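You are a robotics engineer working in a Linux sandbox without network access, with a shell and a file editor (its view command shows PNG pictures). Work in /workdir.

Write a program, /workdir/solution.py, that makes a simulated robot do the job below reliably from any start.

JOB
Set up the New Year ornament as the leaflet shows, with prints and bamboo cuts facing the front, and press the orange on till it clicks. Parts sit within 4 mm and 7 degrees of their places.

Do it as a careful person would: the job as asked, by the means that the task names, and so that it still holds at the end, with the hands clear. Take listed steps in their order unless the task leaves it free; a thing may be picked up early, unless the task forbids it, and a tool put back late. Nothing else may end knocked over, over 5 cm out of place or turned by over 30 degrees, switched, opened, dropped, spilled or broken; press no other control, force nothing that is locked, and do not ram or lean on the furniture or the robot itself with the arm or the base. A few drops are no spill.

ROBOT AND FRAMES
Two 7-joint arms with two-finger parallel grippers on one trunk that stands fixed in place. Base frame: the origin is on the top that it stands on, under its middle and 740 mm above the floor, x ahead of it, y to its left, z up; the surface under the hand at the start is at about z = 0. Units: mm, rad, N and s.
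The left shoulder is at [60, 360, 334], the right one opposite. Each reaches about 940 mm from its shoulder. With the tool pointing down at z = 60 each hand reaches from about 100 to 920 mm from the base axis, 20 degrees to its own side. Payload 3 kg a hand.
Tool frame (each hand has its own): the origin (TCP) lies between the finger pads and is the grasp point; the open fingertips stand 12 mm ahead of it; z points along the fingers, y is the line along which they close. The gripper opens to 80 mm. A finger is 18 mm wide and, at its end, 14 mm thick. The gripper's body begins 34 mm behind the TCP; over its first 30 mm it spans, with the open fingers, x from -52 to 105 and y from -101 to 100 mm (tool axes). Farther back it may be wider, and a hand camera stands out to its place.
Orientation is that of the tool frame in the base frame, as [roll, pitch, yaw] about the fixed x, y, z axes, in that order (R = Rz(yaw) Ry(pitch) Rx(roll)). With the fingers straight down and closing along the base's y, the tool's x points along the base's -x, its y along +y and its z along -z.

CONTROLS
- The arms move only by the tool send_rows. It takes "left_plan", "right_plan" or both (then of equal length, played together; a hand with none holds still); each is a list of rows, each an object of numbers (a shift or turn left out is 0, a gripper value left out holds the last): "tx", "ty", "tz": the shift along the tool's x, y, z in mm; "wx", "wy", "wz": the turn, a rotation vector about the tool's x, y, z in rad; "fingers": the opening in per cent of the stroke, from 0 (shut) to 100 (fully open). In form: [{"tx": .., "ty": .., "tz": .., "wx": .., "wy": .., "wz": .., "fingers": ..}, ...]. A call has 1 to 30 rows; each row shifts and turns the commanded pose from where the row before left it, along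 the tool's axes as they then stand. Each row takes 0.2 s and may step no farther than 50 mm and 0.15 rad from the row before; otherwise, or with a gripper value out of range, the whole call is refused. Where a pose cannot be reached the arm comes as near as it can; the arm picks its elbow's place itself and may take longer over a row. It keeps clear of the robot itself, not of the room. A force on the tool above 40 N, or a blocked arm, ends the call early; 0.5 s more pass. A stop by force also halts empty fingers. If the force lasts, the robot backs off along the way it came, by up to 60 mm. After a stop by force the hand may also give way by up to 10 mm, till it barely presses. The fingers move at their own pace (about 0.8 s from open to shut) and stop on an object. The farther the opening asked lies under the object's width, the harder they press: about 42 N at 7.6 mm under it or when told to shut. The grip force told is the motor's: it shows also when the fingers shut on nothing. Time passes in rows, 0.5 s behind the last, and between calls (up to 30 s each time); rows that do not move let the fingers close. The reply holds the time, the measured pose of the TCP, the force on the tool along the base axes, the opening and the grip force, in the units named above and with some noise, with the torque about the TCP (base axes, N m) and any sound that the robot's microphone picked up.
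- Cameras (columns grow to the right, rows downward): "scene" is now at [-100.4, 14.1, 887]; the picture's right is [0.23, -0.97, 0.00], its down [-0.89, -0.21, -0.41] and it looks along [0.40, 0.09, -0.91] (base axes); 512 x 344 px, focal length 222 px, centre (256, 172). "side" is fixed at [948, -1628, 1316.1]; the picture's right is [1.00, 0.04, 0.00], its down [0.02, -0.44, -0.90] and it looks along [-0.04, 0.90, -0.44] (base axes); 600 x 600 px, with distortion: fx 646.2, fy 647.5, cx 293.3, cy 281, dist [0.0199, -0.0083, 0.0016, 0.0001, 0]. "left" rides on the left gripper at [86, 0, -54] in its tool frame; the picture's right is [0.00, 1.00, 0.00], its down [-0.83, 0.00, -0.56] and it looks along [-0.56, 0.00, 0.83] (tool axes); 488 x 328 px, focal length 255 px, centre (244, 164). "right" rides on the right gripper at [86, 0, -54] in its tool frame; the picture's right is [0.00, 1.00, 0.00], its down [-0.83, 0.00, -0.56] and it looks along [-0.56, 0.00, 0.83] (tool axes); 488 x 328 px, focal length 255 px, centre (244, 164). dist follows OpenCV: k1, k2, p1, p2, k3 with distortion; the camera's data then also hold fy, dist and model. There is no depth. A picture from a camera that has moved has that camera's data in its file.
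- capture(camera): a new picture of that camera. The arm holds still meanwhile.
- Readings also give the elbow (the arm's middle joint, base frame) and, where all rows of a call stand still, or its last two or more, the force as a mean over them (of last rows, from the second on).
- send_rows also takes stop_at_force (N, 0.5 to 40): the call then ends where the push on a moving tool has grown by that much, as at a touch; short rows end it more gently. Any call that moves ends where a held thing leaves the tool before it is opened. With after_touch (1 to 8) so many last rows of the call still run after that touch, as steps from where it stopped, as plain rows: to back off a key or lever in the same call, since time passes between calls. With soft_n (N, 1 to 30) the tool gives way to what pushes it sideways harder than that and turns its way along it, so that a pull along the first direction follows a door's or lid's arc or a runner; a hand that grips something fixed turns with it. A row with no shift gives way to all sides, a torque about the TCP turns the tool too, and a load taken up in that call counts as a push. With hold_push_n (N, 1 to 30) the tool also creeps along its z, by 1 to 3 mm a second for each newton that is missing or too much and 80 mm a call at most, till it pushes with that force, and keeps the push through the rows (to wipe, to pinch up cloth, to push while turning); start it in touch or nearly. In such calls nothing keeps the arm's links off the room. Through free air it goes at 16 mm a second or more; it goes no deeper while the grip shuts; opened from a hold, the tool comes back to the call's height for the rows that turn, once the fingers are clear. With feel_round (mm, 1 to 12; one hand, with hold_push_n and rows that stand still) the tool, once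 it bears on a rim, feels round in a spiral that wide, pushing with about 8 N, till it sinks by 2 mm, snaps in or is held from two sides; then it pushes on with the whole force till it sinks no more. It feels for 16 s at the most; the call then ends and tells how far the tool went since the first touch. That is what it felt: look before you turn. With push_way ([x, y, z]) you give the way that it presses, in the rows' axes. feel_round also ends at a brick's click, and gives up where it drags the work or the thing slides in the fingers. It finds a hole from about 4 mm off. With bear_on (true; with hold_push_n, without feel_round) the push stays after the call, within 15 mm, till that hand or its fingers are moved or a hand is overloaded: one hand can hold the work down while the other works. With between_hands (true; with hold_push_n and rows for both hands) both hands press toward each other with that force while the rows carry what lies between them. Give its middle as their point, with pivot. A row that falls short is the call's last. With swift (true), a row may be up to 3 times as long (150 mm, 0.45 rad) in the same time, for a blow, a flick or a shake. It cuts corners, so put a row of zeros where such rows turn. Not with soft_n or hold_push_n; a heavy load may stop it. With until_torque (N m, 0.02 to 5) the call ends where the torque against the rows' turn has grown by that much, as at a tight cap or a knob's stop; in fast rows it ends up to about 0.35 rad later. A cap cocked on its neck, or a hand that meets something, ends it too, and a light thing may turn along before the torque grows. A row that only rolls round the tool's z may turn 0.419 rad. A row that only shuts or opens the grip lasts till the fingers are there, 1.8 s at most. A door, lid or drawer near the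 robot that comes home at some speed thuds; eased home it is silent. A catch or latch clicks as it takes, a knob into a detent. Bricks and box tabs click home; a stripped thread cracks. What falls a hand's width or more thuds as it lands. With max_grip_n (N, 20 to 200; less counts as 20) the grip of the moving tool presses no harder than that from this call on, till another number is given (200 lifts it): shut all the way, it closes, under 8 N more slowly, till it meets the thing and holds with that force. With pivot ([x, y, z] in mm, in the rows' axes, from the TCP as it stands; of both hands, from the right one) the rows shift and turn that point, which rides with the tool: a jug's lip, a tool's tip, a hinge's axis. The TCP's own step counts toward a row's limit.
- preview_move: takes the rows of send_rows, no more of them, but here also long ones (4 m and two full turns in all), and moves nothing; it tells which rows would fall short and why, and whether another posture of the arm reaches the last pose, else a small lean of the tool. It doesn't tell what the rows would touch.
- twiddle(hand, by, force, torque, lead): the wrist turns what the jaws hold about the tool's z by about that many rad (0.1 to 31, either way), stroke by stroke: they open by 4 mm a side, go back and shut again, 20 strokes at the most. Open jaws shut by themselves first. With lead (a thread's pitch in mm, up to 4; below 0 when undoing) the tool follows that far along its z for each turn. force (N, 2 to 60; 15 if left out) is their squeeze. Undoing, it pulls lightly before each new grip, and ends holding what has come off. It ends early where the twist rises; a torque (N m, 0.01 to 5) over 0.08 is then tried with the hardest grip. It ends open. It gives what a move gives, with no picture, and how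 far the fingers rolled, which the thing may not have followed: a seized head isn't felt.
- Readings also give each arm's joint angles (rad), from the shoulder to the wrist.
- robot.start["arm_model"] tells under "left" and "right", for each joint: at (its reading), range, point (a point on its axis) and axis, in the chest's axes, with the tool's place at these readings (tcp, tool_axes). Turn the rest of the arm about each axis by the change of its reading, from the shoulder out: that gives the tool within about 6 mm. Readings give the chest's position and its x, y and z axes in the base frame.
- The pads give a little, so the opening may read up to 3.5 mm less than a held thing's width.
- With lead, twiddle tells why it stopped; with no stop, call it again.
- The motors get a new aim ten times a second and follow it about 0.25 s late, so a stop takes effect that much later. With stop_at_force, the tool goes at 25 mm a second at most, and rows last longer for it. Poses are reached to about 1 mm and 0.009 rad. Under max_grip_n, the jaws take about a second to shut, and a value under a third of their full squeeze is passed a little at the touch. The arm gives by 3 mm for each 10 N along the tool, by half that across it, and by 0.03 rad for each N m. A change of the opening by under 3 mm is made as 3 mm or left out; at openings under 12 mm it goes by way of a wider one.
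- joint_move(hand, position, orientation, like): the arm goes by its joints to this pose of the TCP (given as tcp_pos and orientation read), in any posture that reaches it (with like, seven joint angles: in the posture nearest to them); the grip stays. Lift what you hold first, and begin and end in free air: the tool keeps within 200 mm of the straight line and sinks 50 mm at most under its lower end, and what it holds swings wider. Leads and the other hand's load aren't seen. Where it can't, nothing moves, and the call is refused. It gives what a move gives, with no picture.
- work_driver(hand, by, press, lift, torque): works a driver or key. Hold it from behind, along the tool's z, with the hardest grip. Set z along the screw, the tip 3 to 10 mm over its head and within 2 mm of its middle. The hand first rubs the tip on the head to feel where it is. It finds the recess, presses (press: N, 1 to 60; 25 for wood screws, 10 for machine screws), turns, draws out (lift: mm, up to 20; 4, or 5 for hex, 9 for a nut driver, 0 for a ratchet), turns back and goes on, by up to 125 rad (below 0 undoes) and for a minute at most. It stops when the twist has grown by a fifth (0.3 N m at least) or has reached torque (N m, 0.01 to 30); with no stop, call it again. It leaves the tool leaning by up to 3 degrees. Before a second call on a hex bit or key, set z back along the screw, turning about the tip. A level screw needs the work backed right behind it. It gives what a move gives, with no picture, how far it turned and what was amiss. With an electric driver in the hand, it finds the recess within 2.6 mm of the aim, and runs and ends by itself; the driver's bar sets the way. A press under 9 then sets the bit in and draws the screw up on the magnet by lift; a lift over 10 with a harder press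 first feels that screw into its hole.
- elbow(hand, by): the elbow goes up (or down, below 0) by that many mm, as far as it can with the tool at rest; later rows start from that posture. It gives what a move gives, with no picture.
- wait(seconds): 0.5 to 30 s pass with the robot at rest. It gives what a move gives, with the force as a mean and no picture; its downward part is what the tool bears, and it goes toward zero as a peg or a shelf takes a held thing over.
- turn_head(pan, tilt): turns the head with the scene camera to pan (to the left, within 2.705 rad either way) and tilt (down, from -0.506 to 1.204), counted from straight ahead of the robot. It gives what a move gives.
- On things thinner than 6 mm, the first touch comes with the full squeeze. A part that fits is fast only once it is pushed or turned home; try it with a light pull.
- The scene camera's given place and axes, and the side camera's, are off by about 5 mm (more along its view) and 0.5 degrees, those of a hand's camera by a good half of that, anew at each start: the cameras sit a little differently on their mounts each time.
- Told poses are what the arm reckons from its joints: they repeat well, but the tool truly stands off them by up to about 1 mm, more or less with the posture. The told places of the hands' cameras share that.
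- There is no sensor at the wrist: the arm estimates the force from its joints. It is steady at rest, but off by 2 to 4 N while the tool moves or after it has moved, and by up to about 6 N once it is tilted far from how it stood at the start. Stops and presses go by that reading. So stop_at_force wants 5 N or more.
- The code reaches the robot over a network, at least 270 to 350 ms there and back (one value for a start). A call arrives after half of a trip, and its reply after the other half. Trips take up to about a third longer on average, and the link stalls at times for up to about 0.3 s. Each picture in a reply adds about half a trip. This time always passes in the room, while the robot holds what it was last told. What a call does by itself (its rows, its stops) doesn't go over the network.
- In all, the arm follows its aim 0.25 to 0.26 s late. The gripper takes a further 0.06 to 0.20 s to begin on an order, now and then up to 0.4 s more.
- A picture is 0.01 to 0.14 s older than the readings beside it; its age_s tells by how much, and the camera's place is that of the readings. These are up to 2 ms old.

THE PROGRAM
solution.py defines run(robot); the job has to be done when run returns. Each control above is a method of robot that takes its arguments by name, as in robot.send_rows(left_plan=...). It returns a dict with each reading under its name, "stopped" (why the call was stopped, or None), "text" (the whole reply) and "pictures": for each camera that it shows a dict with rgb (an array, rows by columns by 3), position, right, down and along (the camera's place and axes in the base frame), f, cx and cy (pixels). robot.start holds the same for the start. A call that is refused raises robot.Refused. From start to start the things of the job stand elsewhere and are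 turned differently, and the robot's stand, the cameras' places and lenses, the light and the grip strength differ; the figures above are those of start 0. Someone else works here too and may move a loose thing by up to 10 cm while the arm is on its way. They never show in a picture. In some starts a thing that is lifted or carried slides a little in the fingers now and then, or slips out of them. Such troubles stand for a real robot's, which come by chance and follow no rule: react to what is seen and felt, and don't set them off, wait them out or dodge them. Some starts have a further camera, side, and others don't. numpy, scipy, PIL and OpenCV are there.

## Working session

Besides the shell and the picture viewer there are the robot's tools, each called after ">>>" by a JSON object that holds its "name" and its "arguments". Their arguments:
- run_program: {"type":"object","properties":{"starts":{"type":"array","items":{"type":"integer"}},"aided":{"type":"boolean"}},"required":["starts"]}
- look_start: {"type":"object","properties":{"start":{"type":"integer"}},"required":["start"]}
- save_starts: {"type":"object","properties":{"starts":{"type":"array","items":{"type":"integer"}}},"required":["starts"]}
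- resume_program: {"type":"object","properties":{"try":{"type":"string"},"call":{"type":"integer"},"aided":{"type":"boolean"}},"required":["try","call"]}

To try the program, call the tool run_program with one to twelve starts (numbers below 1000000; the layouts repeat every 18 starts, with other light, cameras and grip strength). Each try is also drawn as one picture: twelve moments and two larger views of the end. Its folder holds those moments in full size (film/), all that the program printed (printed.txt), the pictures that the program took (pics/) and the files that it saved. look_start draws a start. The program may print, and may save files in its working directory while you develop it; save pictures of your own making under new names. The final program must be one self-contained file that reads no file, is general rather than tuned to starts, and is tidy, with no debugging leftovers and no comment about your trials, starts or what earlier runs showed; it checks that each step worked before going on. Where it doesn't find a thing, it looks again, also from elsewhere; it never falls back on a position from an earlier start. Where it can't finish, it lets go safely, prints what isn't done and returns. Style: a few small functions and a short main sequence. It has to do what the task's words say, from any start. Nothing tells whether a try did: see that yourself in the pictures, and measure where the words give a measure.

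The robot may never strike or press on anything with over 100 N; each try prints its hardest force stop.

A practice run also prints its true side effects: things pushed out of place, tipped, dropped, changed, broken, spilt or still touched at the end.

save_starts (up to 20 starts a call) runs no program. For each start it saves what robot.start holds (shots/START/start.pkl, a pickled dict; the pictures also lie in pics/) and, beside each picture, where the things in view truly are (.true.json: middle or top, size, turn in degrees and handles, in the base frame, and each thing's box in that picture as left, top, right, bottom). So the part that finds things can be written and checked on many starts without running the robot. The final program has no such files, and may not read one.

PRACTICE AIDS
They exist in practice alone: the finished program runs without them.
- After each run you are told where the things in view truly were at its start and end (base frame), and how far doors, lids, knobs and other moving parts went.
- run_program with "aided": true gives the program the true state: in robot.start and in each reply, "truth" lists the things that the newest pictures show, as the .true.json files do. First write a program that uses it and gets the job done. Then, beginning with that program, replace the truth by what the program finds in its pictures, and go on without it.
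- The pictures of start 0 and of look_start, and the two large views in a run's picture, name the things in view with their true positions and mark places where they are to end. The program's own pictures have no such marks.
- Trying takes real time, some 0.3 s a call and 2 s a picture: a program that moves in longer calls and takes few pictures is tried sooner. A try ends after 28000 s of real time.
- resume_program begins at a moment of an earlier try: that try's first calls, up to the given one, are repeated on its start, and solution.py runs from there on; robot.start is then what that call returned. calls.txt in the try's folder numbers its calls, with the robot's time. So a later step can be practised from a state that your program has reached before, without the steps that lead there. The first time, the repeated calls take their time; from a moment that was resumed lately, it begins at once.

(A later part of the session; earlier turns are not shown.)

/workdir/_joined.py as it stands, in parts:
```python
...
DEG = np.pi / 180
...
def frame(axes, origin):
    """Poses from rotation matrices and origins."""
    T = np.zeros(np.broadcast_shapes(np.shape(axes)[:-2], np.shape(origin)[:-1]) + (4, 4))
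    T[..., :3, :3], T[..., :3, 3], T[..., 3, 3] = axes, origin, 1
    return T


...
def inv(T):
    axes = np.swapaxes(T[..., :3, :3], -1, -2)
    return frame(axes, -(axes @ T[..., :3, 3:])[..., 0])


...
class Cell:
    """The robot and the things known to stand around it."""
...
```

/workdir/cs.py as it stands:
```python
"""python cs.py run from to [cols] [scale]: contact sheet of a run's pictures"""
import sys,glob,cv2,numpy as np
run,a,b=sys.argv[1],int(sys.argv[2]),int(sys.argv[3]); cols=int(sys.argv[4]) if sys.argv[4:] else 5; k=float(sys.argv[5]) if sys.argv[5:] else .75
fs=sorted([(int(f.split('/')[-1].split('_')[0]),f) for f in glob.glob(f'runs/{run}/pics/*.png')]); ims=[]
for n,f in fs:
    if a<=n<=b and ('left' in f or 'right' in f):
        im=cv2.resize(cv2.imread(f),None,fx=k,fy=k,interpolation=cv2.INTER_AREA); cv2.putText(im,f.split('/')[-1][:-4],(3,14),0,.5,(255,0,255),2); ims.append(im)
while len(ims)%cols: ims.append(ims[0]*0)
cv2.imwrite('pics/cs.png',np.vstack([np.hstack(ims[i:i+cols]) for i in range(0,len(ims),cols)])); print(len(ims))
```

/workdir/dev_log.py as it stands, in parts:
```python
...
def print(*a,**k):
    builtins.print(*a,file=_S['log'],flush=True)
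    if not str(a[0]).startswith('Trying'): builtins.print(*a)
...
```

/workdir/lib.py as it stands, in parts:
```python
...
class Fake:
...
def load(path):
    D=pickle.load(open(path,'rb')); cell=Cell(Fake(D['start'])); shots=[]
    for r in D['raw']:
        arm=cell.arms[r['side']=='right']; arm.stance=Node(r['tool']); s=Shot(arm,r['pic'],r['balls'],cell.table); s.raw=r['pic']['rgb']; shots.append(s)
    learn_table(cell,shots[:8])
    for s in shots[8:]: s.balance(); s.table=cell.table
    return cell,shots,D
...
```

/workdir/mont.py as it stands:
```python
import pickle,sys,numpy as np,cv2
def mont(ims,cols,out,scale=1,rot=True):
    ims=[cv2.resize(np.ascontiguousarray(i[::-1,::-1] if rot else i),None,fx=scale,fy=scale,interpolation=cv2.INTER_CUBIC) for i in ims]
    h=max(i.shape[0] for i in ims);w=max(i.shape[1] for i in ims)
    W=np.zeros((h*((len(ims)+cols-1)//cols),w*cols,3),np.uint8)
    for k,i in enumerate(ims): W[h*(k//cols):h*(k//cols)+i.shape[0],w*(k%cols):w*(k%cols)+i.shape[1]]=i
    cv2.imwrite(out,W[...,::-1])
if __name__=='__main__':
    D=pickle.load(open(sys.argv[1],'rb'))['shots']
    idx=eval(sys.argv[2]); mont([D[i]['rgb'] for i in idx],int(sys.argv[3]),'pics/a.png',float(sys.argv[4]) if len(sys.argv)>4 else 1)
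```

```bash
cd /workdir; tail -45 runs/039_start194/calls.txt | tr '\n' ';'; ls runs/039_start194/pics | grep png | sort -n | tail -8; ls runs/039_start195/pics | grep png | sort -n | sed -n 55,150p | tr '\n' ' '; python cs.py 039_start195 225 400 6 0.6
```

```text
522 1017.5 s capture;523 1021.5 s send_rows;524 1022.8 s wait;525 1023.1 s capture;526 1025.3 s send_rows;527 1026.7 s wait;528 1027.0 s capture;529 1029.5 s send_rows;530 1031.2 s send_rows;531 1033.0 s send_rows;532 1034.0 s send_rows;533 1035.9 s send_rows;534 1037.0 s send_rows;535 1038.0 s send_rows;536 1039.1 s send_rows;537 1040.2 s send_rows;538 1041.2 s send_rows;539 1042.3 s send_rows;540 1043.3 s send_rows;541 1044.4 s send_rows;542 1045.4 s send_rows;543 1046.5 s send_rows;544 1047.6 s send_rows;545 1048.7 s send_rows;546 1049.7 s send_rows;547 1050.8 s send_rows;548 1051.8 s send_rows;549 1052.9 s send_rows;550 1054.0 s send_rows;551 1055.1 s send_rows;552 1056.1 s send_rows;553 1057.2 s send_rows;554 1058.3 s send_rows;555 1059.3 s send_rows;556 1060.4 s send_rows;557 1061.5 s send_rows;558 1062.5 s send_rows;559 1063.6 s send_rows;560 1064.6 s send_rows;561 1065.7 s send_rows;562 1066.7 s send_rows;563 1067.8 s send_rows;564 1068.8 s send_rows;565 1070.0 s send_rows;566 1071.0 s send_rows;536_right.png
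551_right.png
555_right.png
558_right.png
561_right.png
580_left.png
583_left.png
586_left.png
266_left.png 267_right.png 279_right.png 282_right.png 285_right.png 293_right.png 300_right.png 301_left.png 304_right.png 306_left.png 310_right.png 311_left.png 315_right.png 316_left.png 320_right.png 321_left.png 326_right.png 327_left.png 331_right.png 332_left.png 336_right.png 337_left.png 341_right.png 342_left.png 348_right.png 349_left.png 352_right.png 353_left.png 357_right.png 358_left.png 363_right.png 364_left.png 369_right.png 370_left.png 374_right.png 375_left.png 379_right.png 380_left.png 384_right.png 385_left.png 389_right.png 391_left.png 401_right.png 407_right.png 408_left.png 412_right.png 413_left.png 417_right.png 418_left.png 422_right.png 423_left.png 427_right.png 428_left.png 432_right.png 433_left.png 438_right.png 439_left.png 443_right.png 444_left.png 448_right.png 449_left.png 453_right.png 454_left.png 466_right.png 469_right.png 473_right.png 483_right.png 487_right.png 490_right.png 493_right.png 506_left.png 512_left.png 519_left.png 523_left.png 526_left.png 538_right.png 551_left.png 557_left.png 560_left.png 566_left.png 569_left.png 573_left.png 577_left.png 580_left.png 583_left.png 592_right.png 599_left.png 603_left.png 613_right.png 624_left.png 627_left.png 630_left.png 633_left.png 637_left.png 640_left.png 643_left.png 54
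```

View /workdir/runs/039_start194/film.png

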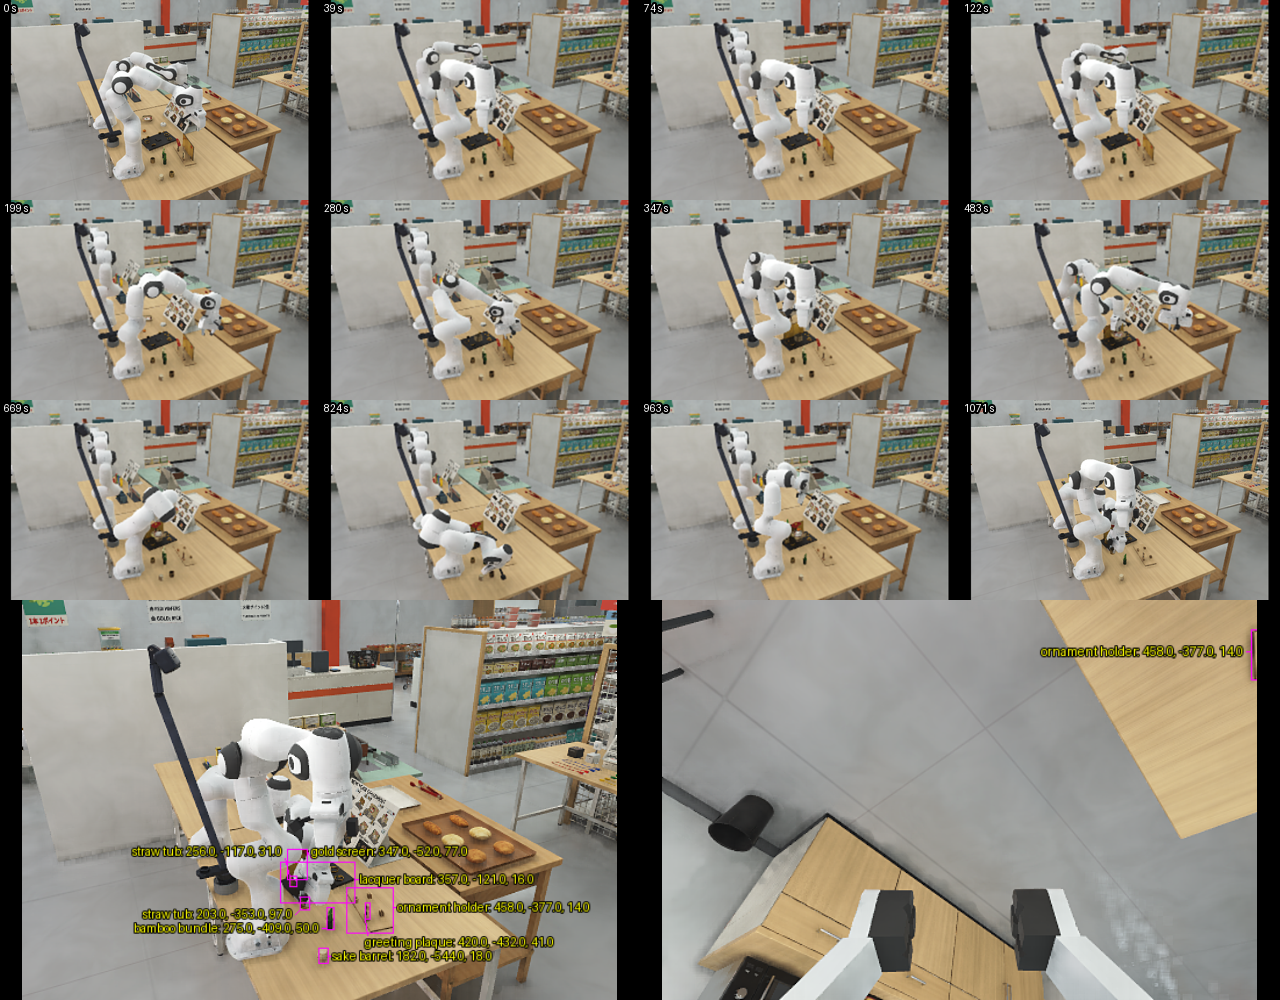

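View /workdir/pics/cs.png

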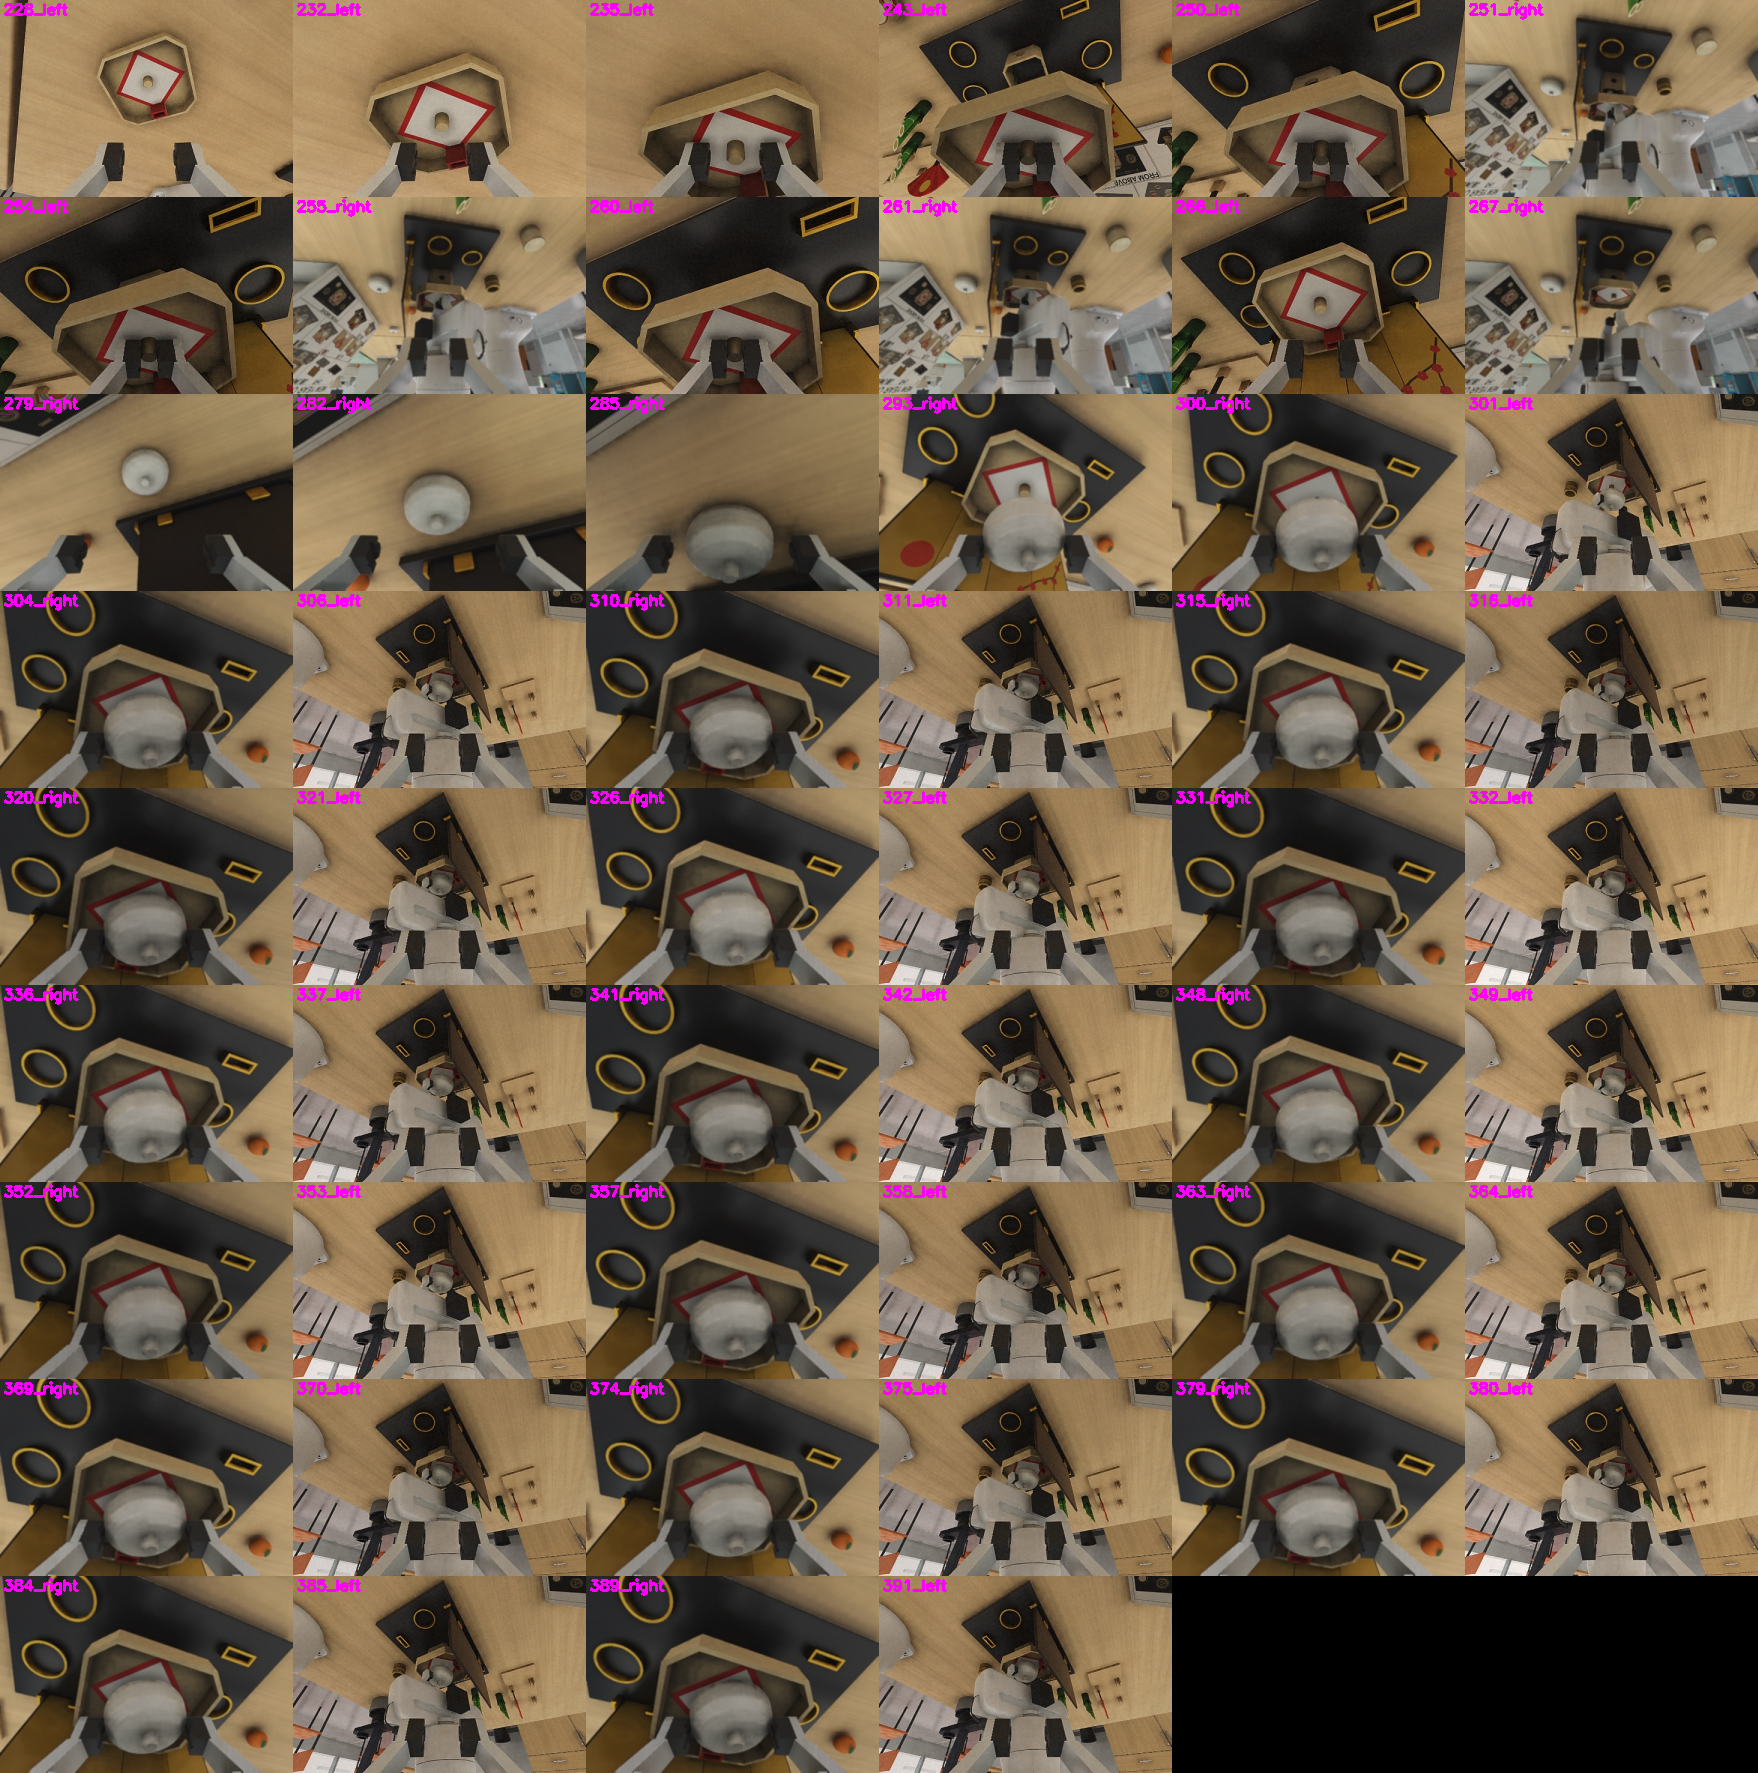

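```bash
cd /workdir && cat src/d_vision.py
```

```text
# ---------------------------------------------------------------- pictures

def tint(rgb):
    """Brightness and two hues, in units of their usual scatter."""
    r, g, b = np.moveaxis(np.log(np.maximum(np.float32(rgb), 0) + 14), -1, 0)
    hues = 4 * np.arcsinh(7.5 * (r - g) - 0.67), 3.5 * np.arcsinh(5.3 * b - 2.65 * (r + g) + 1.33)
    return np.stack([1.6 * (r + g + b), *hues], -1)


def agreement(a, b):
    """Log likelihood that two tints are of one colour."""
    return np.maximum(-dot(a - b, a - b) / 2, -4)


class Shot:
    """A picture from a hand's camera, with the robot's balls as they then stood and the table's edges."""

    def __init__(self, arm, picture, robot_balls, table):
        self.arm, self.stance, self.balls, self.table = arm, arm.stance, robot_balls, table
        self.f, self.centre = picture['f'], np.array([picture['cx'], picture['cy']]) - 0.5
        self.image = cv2.GaussianBlur(picture['rgb'].astype(np.float32), (0, 0), 0.5)
        self.size = np.array(self.image.shape[1::-1])

    def balance(self):
        """Scales the colours so that the table looks the same in every camera and light."""
        self.image /= self.arm.gain
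        self.tint = tint(self.image)

    def exposed(self, colours):
        """Colours as this camera can show them."""
        return np.minimum(colours, 253 / self.arm.gain)

    def pad_colour(self):
        """The colour of the open fingers' pads, which stay dark where the table is overexposed."""
        pads = grid((7, 9, 11), (-49, -47, -45, 45, 47, 49), (3, 5, 7))
        u, v = self.pixels(apply(inv(self.arm.mount.T), pads)).astype(int).T
        return np.median(self.image[v, u], 0)

    def camera(self):
        return self.stance.T @ self.arm.mount.T

    def view(self, thing):
        return inv(self.camera()) @ thing.world()

    def pixels(self, points):
        return points[..., :2] / np.maximum(points[..., 2:], 1) * self.f + self.centre

    def rays(self, pixels):
        return np.c_[(pixels - self.centre) / self.f, np.ones(len(pixels))]

    def within(self, pixels):
        return ((pixels > 3) & (pixels < self.size - 4)).all(-1)

    def trace(self, rays, things):
        """Depth and colour of what each ray meets; NaN where the colour is not known."""
        camera, along = self.camera(), unit(rays)
        depth = -camera[2, 3] / np.minimum(rays @ camera[2, :3], -1e-3)
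        spot = apply(camera, rays * depth[:, None])
        colour = np.where(on_table(self.table, spot)[:, None], TABLE, np.nan)
        for thing in things:
            view, shape = self.view(thing), thing.shape
            near = np.flatnonzero(norm(np.cross(along, apply(view, shape.middle))) < shape.radius)
            if len(near):
                faces = apply(view, shape.faces.reshape(-1, 3)).reshape(-1, 3, 3)
                front = np.flatnonzero(dot(shape.normals @ view[:3, :3].T, faces[:, 0]) < -1e-3)
                which, nearness = cast(faces[front], rays[near])
                hit = nearness * depth[near] > 1
                met = front[which[hit]]
                depth[near[hit]] = 1 / nearness[hit]
                colour[near[hit]] = shape.lit(met, shape.normals[met] @ thing.world()[2, :3])
        spheres = carried(inv(camera), self.balls)
        spheres = spheres[(norm(spheres[:, :3]) > spheres[:, 3] + 30) & (spheres[:, 2] > 0)].astype(np.float32)
        ahead = along.astype(np.float32) @ spheres[:, :3].T
        inside = (spheres[:, 3] + 1.5) ** 2 - dot(spheres[:, :3], spheres[:, :3]) + ahead ** 2
        robot = np.where((inside > 0) & (ahead > 0), ahead - np.sqrt(abs(inside)), np.inf)
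        robot = robot.min(1, initial=np.inf) * along[:, 2]
        colour[robot < depth] = np.nan
        return np.minimum(depth, robot), colour

    def outline(self, thing, things):
        """Points on the edges that a thing should show, their directions, and the colour steps across them."""
        view, shape = self.view(thing), thing.shape
        ends = apply(view, shape.ends.reshape(-1, 3)).reshape(-1, 2, 3)
        facing = dot(shape.sides @ view[:3, :3].T, ends.mean(1)[:, None]) < 0
        edges = np.flatnonzero(facing.any(1) & shape.marked | (facing[:, 0] != facing[:, 1]))
        lengths = norm(ends[edges, 1] - ends[edges, 0]) / np.maximum(ends[edges, :, 2].mean(1), 80) * self.f
        run, step = np.r_[0, np.cumsum(lengths)], max(2, lengths.sum() / 1200)
        marks = np.arange(step / 2, run[-1], step)
        k = np.searchsorted(run, marks) - 1
        first, way = shape.ends[edges[k], 0], np.diff(shape.ends[edges[k]], axis=1)[:, 0]
        points, way = first + way * ((marks - run[k]) / lengths[k])[:, None], unit(way)
        seen, pixels, normals = self.project(thing, points, way)
        keep = self.within(pixels) & (seen[:, 2] > 25)
        points, way, seen, pixels, normals = (a[keep] for a in (points, way, seen, pixels, normals))
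        depth, colour = self.trace(self.rays(np.vstack([pixels + k * normals for k in (0, -0.7, 0.7)])), things)
        keep, (_, before, after) = np.split(depth, 3)[0] > seen[:, 2] - 0.6, np.split(self.exposed(colour), 3)
        return points[keep], way[keep], (after - before)[keep]

    def project(self, thing, points, way):
        """Edge points in the camera's frame, their pixels, and the edges' normals in the picture."""
        view = self.view(thing)
        seen, pixels = apply(view, points), self.pixels(apply(view, points))
        return seen, pixels, unit(self.pixels(apply(view, points + 0.1 * way)) - pixels) @ [[0, -1], [1, 0]]

    def seek(self, pixels, normals, steps, reach, lenience=0.45):
        """How far along each normal the picture has an edge, and how clearly (0 to 1).

        An edge with other colours than expected, as beside a shadow, counts by the share `lenience`."""
        s, rows = np.arange(-np.ceil(reach) - 1, np.ceil(reach) + 1.1, 0.5), np.arange(len(pixels))
        line, side = pixels[:, None] + normals[:, None] * s[:, None], (normals @ [[0, 1], [-1, 0]])[:, None]
        profile = sum(cv2.remap(self.image, np.float32(line + k * side), None, cv2.INTER_CUBIC) for k in (-1, 0, 1)) / 3
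        slope, s = profile[:, 2:] - profile[:, :-2], s[2:-2]
        expected = np.maximum(dot(slope, unit(steps)[:, None]), lenience * norm(slope))
        answer = np.where(norm(steps)[:, None] > 45, expected, norm(slope))
        left, middle, right = answer[:, :-2], answer[:, 1:-1], answer[:, 2:]
        peaks = np.where((middle >= left) & (middle > right), middle, 0) * np.exp(-(s / reach) ** 2 / 2)
        best = peaks.argmax(1)
        a, b, c, strength = left[rows, best], middle[rows, best], right[rows, best], peaks[rows, best]
        offset = s[best] + np.clip((a - c) / np.minimum(a - 2 * b + c, -1e-6), -1, 1) / 4
        return offset, np.clip(strength / 25, 0, 1) * (strength > 4)

    def edge_match(self, thing, things, poses):
        """For each pose near the thing's present one, how well its edges would lie on those in the picture."""
        points, way, steps = (a[::2] for a in self.outline(thing, things))
        if not len(points):
            return np.zeros(len(poses))
        normals, soft = self.project(thing, points, way)[2], cv2.GaussianBlur(self.image, (0, 0), 1.2)
        pixels = self.pixels(apply(inv(self.camera()) @ poses, points))
        before, after = (cv2.remap(soft, np.float32(pixels + k * normals), None, cv2.INTER_LINEAR) for k in (-1.5, 1.5))
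        answer = np.fmax(dot(after - before, unit(steps)), norm(after - before) / 2)
        return (np.clip(answer, 0, 25) * self.within(pixels)).sum(1) / (len(points) + 40)

    def bare_table(self):
        """The points of the table's plane that nothing of the robot hides, and their colours."""
        pixels = grid(*(range(8, n - 8, 6) for n in self.size))
        depth, colour = self.trace(self.rays(pixels), [])
        free = ~np.isnan(colour[:, 0])
        u, v = pixels[free].astype(int).T
        return apply(self.camera(), self.rays(pixels[free]) * depth[free, None]), cv2.blur(self.image, (7, 7))[v, u]

    def set_backdrop(self, things):
        """Notes for each pixel how near the known things are, and how well they explain its colour."""
        columns, rows = self.size // 4
        depth, colour = self.trace(self.rays(grid(range(rows), range(columns))[:, ::-1] * 4 + 1.5), things)
        self.depth, colour = (cv2.resize(np.float32(a).reshape(rows, columns, -1), tuple(self.size.tolist()),
                                         interpolation=cv2.INTER_NEAREST) for a in (depth, colour))
        fits = [agreement(self.tint, tint(self.exposed(colour * k))) - abs(k - 1) for k in (1.15, 1, 0.8, 0.62)]
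        self.explained = np.nan_to_num(np.max(fits, 0), nan=-0.5)

    def strangeness(self, points):
        """How badly the backdrop explains the pixels around the points (0 to 4); NaN where they are out of view."""
        seen = apply(inv(self.camera()), points)
        pixels = self.pixels(seen)
        u, v = np.clip(pixels, 0, self.size - 1).astype(int).T
        in_view = self.within(pixels) & (seen[:, 2] > 25) & (seen[:, 2] < self.depth[v, u] + 6)
        return np.where(in_view, -cv2.blur(self.explained, (9, 9))[v, u], np.nan)

    def likeness(self, kind, poses, dots):
        """For each pose, how much better the thing explains the colours than the backdrop, and its area in view."""
        shape, views = kind.shape, np.float32(inv(self.camera()) @ poses)
        score, area = np.zeros((2, len(poses)))
        middle = apply(views, shape.middle)
        which = np.flatnonzero((abs(middle[:, :2]) < middle[:, 2:] * self.size / 2 / self.f + shape.radius).all(1))
        normals = shape.normals[shape.dot_faces[:dots]]
        tints = tint(self.exposed(shape.lit(shape.dot_faces[:dots], np.linspace(-1, 1, 21)[:, None])))
        for part in np.array_split(which, len(which) * dots // 200000 + 1):
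            eyes, points = inv(views[part])[:, :3, 3], apply(views[part], np.float32(shape.dots[:dots]))
            pixels, depth = self.pixels(points), np.maximum(points[..., 2], 60)
            u, v = np.moveaxis(np.clip(pixels + 0.5, 0, self.size - 1).astype(int), -1, 0)
            shown = shape.shown[((eyes - shape.middle) @ shape.SIDES.T).argmax(1), :dots] & self.within(pixels)
            shown &= (depth > 60) & (depth < self.depth[v, u] + 6)
            facing = np.maximum(eyes @ normals.T - dot(normals, shape.dots[:dots]), 0)
            facing *= facing > 0.2 * depth  # a glancing view shows reflections
            weight = shown * facing * shape.area / dots * self.f ** 2 / (depth * depth * depth)
            expected = tints[(poses[part, 2, :3] @ normals.T * 10 + 10.5).astype(int), np.arange(dots)]
            gain = agreement(self.tint[v, u], expected) - self.explained[v, u]
            score[part], area[part] = (weight * gain).sum(1), weight.sum(1)
        return score, area


def on_table(table, points):
    return (points[:, :2] @ table[:, :2].T + table[:, 2] < 0).all(1)


def leeway(shift, turn, lift=None, tilt=None):
    """How far a fit may move a node (one sigma, in mm and degrees), along and about its own axes."""
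    lift, tilt = lift or shift, tilt or turn
    return np.array([shift, shift, lift, tilt * DEG, tilt * DEG, turn * DEG])


def fit(shots, subjects, things, loose, reaches=(4, 3, 2, 1.5, 1.5)):
    """Adjusts the loose nodes (node: leeway) till the subjects' edges lie on those in the pictures."""
    nodes, outlines = list(loose), {}
    before, sigma = [inv(node.T) for node in nodes], np.concatenate(list(loose.values()))
    for turn, reach in enumerate(reaches):
        slopes, offsets, weights = [np.zeros((0, len(sigma)))], [[]], [[]]
        for shot, thing in itertools.product(shots, subjects):
            if turn == 0 or reaches[turn - 1] > 3:
                outlines[shot, thing] = shot.outline(thing, things)
            points, way, steps = outlines[shot, thing]
            if not len(points):
                continue
            seen, pixels, normals = shot.project(thing, points, way)
            offset, weight = shot.seek(pixels, normals, steps, reach)
            pull = np.c_[normals, -dot(normals, seen[:, :2]) / seen[:, 2]] * shot.f / seen[:, 2:]
            slope = np.zeros((len(points), len(nodes), 6))
            for sign, chain in ((1, thing.chain()), (-1, (shot.stance, shot.arm.mount))):
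                T = inv(shot.camera())
                for node in chain:
                    T = T @ node.T
                    if node in loose:
                        levers = np.cross(seen - T[:3, 3], pull)
                        slope[:, nodes.index(node)] += sign * np.c_[pull @ T[:3, :3], levers @ T[:3, :3]]
            slopes.append(slope.reshape(len(points), -1))
            offsets.append(offset)
            weights.append(weight * 80 / (80 + weight.sum()))  # a mesh's flaws are common to all its points
        J, offset, weight = map(np.concatenate, (slopes, offsets, weights))
        moved, change = np.concatenate([twist(T @ node.T) for T, node in zip(before, nodes)]), np.zeros(len(sigma))
        for scale in reach / np.array([1.5, 2, 3, 4, 4]):
            W = J.T * weight / (1 + ((offset - J @ change) / scale) ** 2)
            change = np.linalg.solve(W @ J + np.diag(sigma ** -2), W @ offset - moved / sigma ** 2)
        for node, step in zip(nodes, change.reshape(-1, 2, 3)):
            node.T = node.T @ pose(*step)


def support(shots, subjects, things, lenience=0):
    """The share of the subjects' strong edges that the pictures show within a pixel, and their number.

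    With lenience all edges count, whatever their colours."""
    found = expected = 0
    for shot, thing in itertools.product(shots, subjects):
        points, way, steps = shot.outline(thing, things)
        strong = (norm(steps) > 45) | (lenience > 0)
        if strong.any():
            _, pixels, normals = shot.project(thing, points[strong], way[strong])
            offset, weight = shot.seek(pixels, normals, steps[strong], 1.5, lenience)
            found, expected = found + ((abs(offset) < 1) & (weight > 0.2)).sum(), expected + strong.sum()
    return found / max(expected, 1), expected
```

```bash
cd /workdir && export OMP_NUM_THREADS=1 OPENBLAS_NUM_THREADS=1 && cat > t155.py <<'E'
from lib import *
run='runs/039_start195'
cell=Cell(Fake(pickle.load(open('/workdir/shots/0/start.pkl','rb')))); M=cell.arms[1].mount.T
for n,f in sorted((int(f.split('/')[-1].split('_')[0]),f) for f in glob.glob(run+'/pics/*right.json')):
    if 275<n<500:
        c=json.load(open(f)); C=frame(Rotation.from_matrix(np.transpose([c[k] for k in('right','down','along')])).as_matrix(),c['position']); T=C@inv(M)
        print(n,T[:3,3],'z axis (deg)',T[:2,2]*57,'heading %.0f'%(np.arctan2(T[1,1],T[0,1])/DEG))
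E
python t155.py; python - <<'E'
import cv2,numpy as np
def crop(n,x,y,w,h,k): return cv2.resize(cv2.imread(f'/workdir/runs/039_start195/pics/{n}.png')[y:y+h,x:x+w],None,fx=k,fy=k,interpolation=cv2.INTER_CUBIC)
a=[crop(n,140,128,200,200,2) for n in ('285_right','293_right','310_right','453_right')]
b=[crop(n,195,110,100,100,4) for n in ('301_left','306_left','311_left','454_left')]
cv2.imwrite('/workdir/pics/cs2.png',np.vstack([np.hstack(a),np.hstack(b)]))
E
```

```text
279 [466.64 190.48 124.01] z axis (deg) [-0.01 -0.38] heading -111
282 [465.11 190.15  58.74] z axis (deg) [-0.03 -0.39] heading -111
285 [465.19 190.43  20.02] z axis (deg) [-0.03 -0.39] heading -112
293 [314.37 130.25 139.47] z axis (deg) [-0.06  0.07] heading 119
300 [314.3  129.89 118.3 ] z axis (deg) [-1.68 -0.31] heading 110
304 [314.5  130.16 102.68] z axis (deg) [-1.69 -0.3 ] heading 110
310 [314.51 129.97  92.15] z axis (deg) [-1.65 -0.48] heading 110
315 [315.24 129.94 101.95] z axis (deg) [-1.92  0.27] heading 109
320 [314.3  129.69  91.53] z axis (deg) [-2.03  0.53] heading 109
326 [315.5  129.16 102.72] z axis (deg) [-2.04  0.52] heading 109
331 [314.63 127.9   92.05] z axis (deg) [-2.19  0.6 ] heading 109
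336 [315.62 128.17 101.97] z axis (deg) [-2.1   0.39] heading 109
341 [314.64 130.27  91.71] z axis (deg) [-2.17  0.88] heading 109
348 [315.81 129.7  103.17] z axis (deg) [-2.11  0.41] heading 109
352 [314.84 129.47 102.9 ] z axis (deg) [-2.08  0.41] heading 109
357 [315.98 130.26  91.67] z axis (deg) [-2.23  0.75] heading 109
363 [315.66 130.25 102.49] z axis (deg) [-2.26  0.87] heading 109
369 [313.85 129.5   91.97] z axis (deg) [-2.11  0.4 ] heading 110
374 [314.86 129.69 102.68] z axis (deg) [-2.11  0.41] heading 110
379 [314.04 127.53  92.14] z axis (deg) [-2.14  0.61] heading 110
384 [314.87 127.86 102.76] z axis (deg) [-2.52  0.29] heading 110
389 [315.21 132.04  91.54] z axis (deg) [-2.64  0.56] heading 110
401 [315.57 130.86 145.13] z axis (deg) [-1.74 -0.48] heading 110
407 [315.35 130.66 117.86] z axis (deg) [-1.72 -0.47] heading 110
412 [315.03 130.47 102.74] z axis (deg) [-1.74 -0.46] heading 110
417 [314.35 130.62  92.26] z axis (deg) [-1.88 -0.21] heading 110
422 [315.27 130.84 102.51] z axis (deg) [-1.84 -0.23] heading 110
427 [314.27 130.52  91.89] z axis (deg) [-1.86 -0.22] heading 110
432 [315.19 130.88 102.  ] z axis (deg) [-1.85 -0.23] heading 110
438 [315.05 129.31  92.46] z axis (deg) [-1.84 -0.54] heading 110
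443 [315.33 129.11 101.99] z axis (deg) [-2.14  0.32] heading 110
448 [314.22 129.91  91.97] z axis (deg) [-2.16  0.34] heading 110
453 [314.24 128.91 102.4 ] z axis (deg) [-2.13  0.34] heading 110
466 [301.01  38.12 257.07] z axis (deg) [-1.08 -4.27] heading 170
469 [244.35 130.74 264.32] z axis (deg) [-9.42  0.22] heading 90
473 [356.55 164.79 196.69] z axis (deg) [-2.2  -3.78] heading 150
483 [334.19  38.05 257.83] z axis (deg) [ 0.88 -4.47] heading -170
487 [385.99 156.08 264.89] z axis (deg) [8.71 3.23] heading -70
490 [376.69 233.89 284.59] z axis (deg) [2.62 3.7 ] heading -30
493 [311.43 226.52 283.86] z axis (deg) [3.82 2.74] heading -50
```

View /workdir/pics/cs2.png

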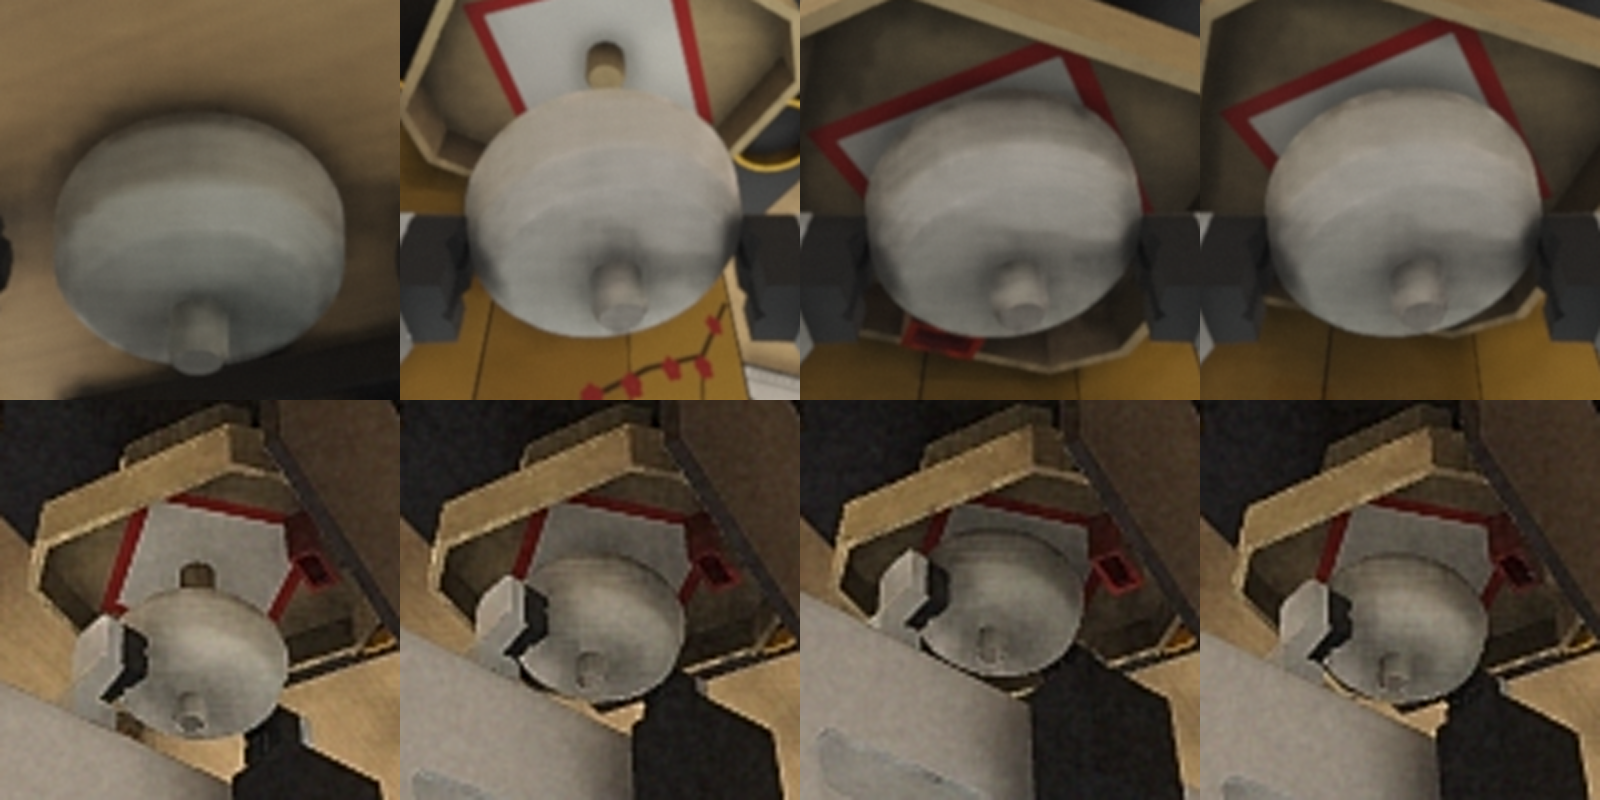

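```bash
cd /workdir && python cs.py 039_start195 448 600 6 0.6; sed -n 370,412p runs/039_start195/calls.txt | tr '\n' ';'; grep -h -B1 -A2 "left the tool\|the held" runs/0[23]*/log.txt | cut -c1-170 | head -80
```

```text
30
370 684.8 s capture;371 685.4 s capture;372 688.7 s send_rows;373 689.8 s send_rows;374 691.3 s wait;375 691.6 s capture;376 692.2 s capture;377 695.1 s send_rows;378 698.2 s send_rows;379 699.5 s wait;380 699.9 s capture;381 700.5 s capture;382 703.9 s send_rows;383 704.9 s send_rows;384 706.3 s wait;385 706.6 s capture;386 707.2 s capture;387 710.1 s send_rows;388 713.3 s send_rows;389 714.6 s wait;390 715.0 s capture;391 715.5 s capture;392 719.2 s send_rows;393 720.2 s send_rows;394 721.6 s wait;395 722.0 s capture;396 722.5 s capture;397 725.5 s send_rows;398 728.5 s send_rows;399 729.9 s wait;400 730.2 s capture;401 730.8 s capture;402 734.1 s send_rows;403 735.2 s send_rows;404 736.6 s wait;405 737.0 s capture;406 737.5 s capture;407 740.4 s send_rows;408 742.6 s send_rows;409 743.8 s send_rows;410 744.9 s send_rows;411 747.1 s joint_move;412 749.3 s joint_move; 78 c512 t1303 small mochi take merit 0.31 l0.54/134 miss   
    stopped: send_rows stopped in row 1 (le d): the  ing left the tool; the commanded pose is now the 
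 79 c513 t1309 small mochi gripped left 0.0 of 46.0 pitch 60 cost 18  miss   
        TROUBLE the small mochi is not where it was c514
```

View /workdir/pics/cs.png

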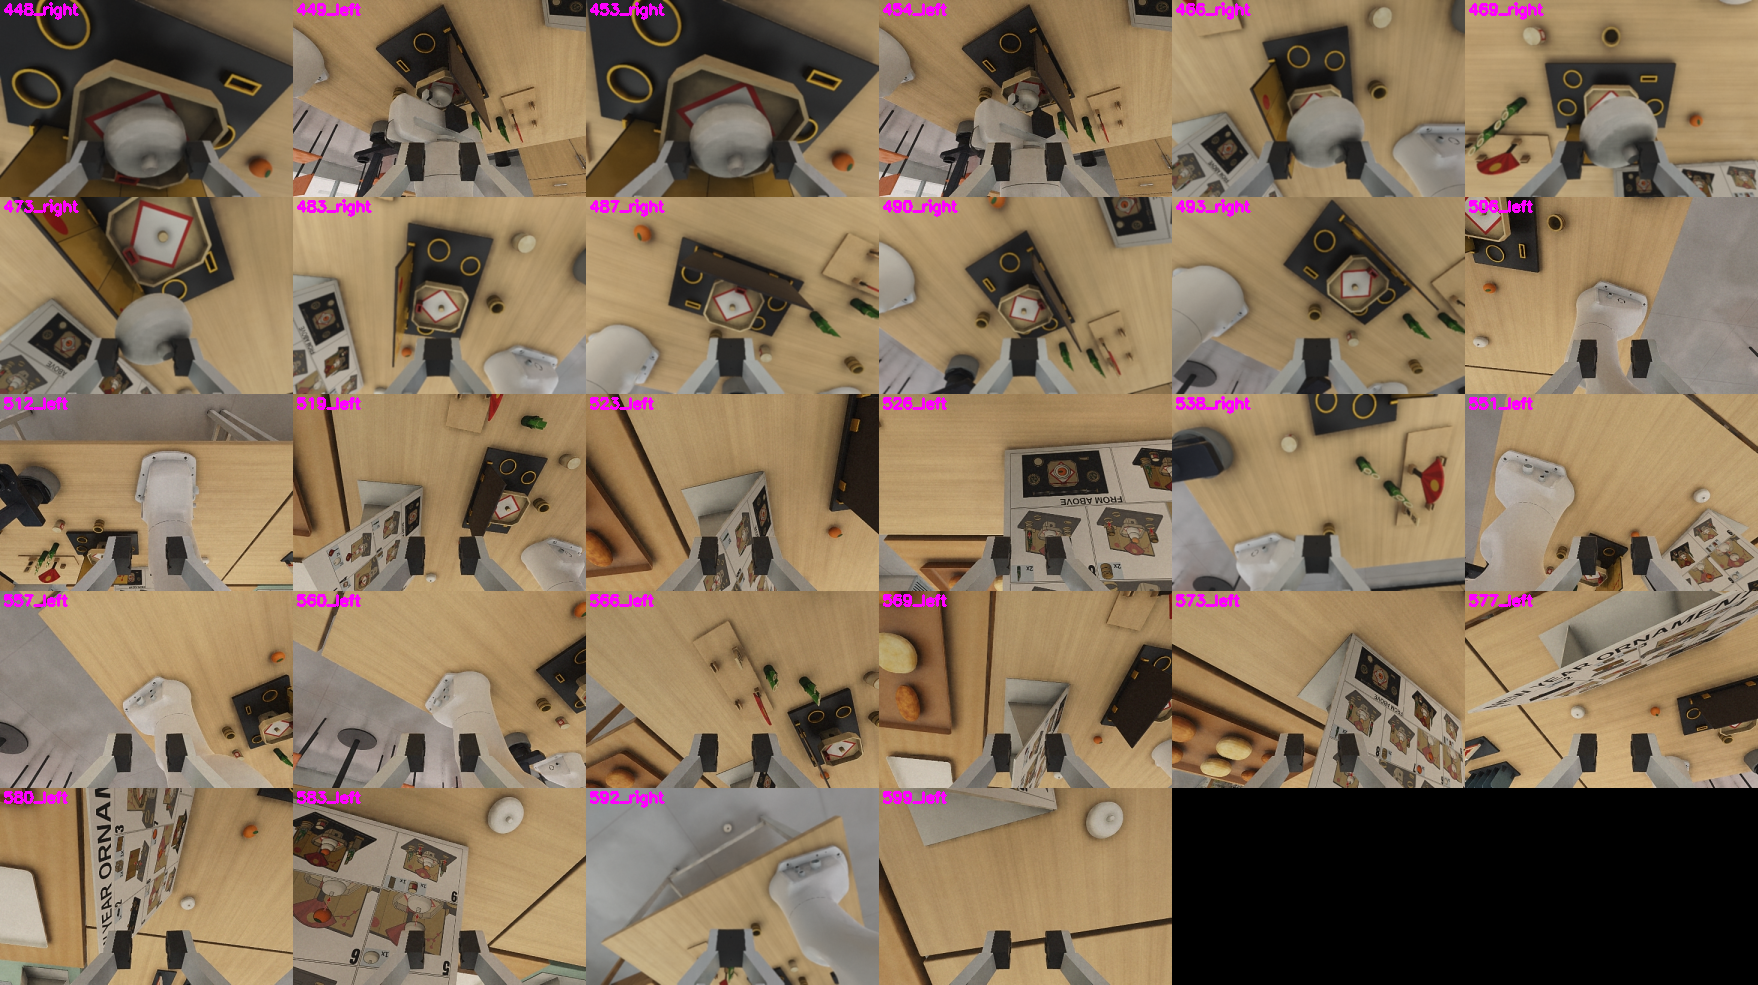

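```bash
cd /workdir && for r in runs/02[5-8]_* runs/03[3-9]_*; do echo "$(tail -1 $r/calls.txt | cut -d' ' -f2) ${r#runs/} $(grep -c 'Not done' $r/printed.txt)"; done | sort -n | tail -16; grep -n "def clearance" -A28 src/*.py | cut -d- -f3- ; ls dev*; python - <<'E'
import pickle; s=pickle.load(open('/workdir/shots/0/start.pkl','rb')); print(list(s))
E
```

```text
1938.0 027_start104 1
1950.5 038_start180 0
1957.1 038_start187 0
1971.1 027_start95 0
1985.0 034_start128 0
2014.8 037_start169 0
2028.2 026_start73 0
2052.4 035_start140 0
2089.2 036_start157 0
2114.6 039_start199 0
2176.0 036_start151 0
2238.5 039_start198 0
2340.5 025_start61 0
2744.0 025_start68 1
5288.9 038_start177 1
6390.2 039_start195 1
src/b_shape.py:112:def clearance(spheres, blocks, floor=0, far=50):
    """Least distance of each set of balls from the blocks and a level floor, up to `far`."""
    centres, radii = spheres.reshape(-1, 4)[:, :3], spheres.reshape(-1, 4)[:, 3]
    least = np.minimum(centres[:, 2] - radii - floor, far)
    top = max([T[2, 3] + abs(T[2, :3]) @ half for T, half, _, _ in blocks] + [0])
    low = np.flatnonzero(centres[:, 2] - radii < far + top)
    for T, half, corner, wall in blocks:
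        near = low[norm(centres[low] - T[:3, 3]) - radii[low] < norm(half) + far]
        x, y, z = (abs((centres[near] - T[:3, 3]) @ T[:3, :3]) - half + [corner, corner, 0]).T
        side = np.where((x > 0) & (y > 0), np.hypot(x, y), np.maximum(x, y)) - corner
        side = np.maximum(side, -side - wall)
        distance = np.where((side > 0) & (z > 0), np.hypot(side, z), np.maximum(side, z))
        least[near] = np.minimum(least[near], distance - radii[near])
    return least.reshape(spheres.shape[:-1]).min(-1)
dev_drop0.py
dev_log.py
dev_probe.py
dev_probe2.py
dev_resume.py
dev_slip.py
dev_survey.py
devlib.py
['stopped', 'text', 'clock', 'left_tcp_pos', 'left_orientation', 'left_wrist_force', 'left_torque', 'left_gripper_width', 'left_finger_force', 'left_joint angles', 'left_elbow', 'right_tcp_pos', 'right_orientation', 'right_wrist_force', 'right_torque', 'right_gripper_width', 'right_finger_force', 'right_joint angles', 'right_elbow', 'chest position', 'chest axes', 'head pan, tilt', 'pictures', 'arm_model']
```

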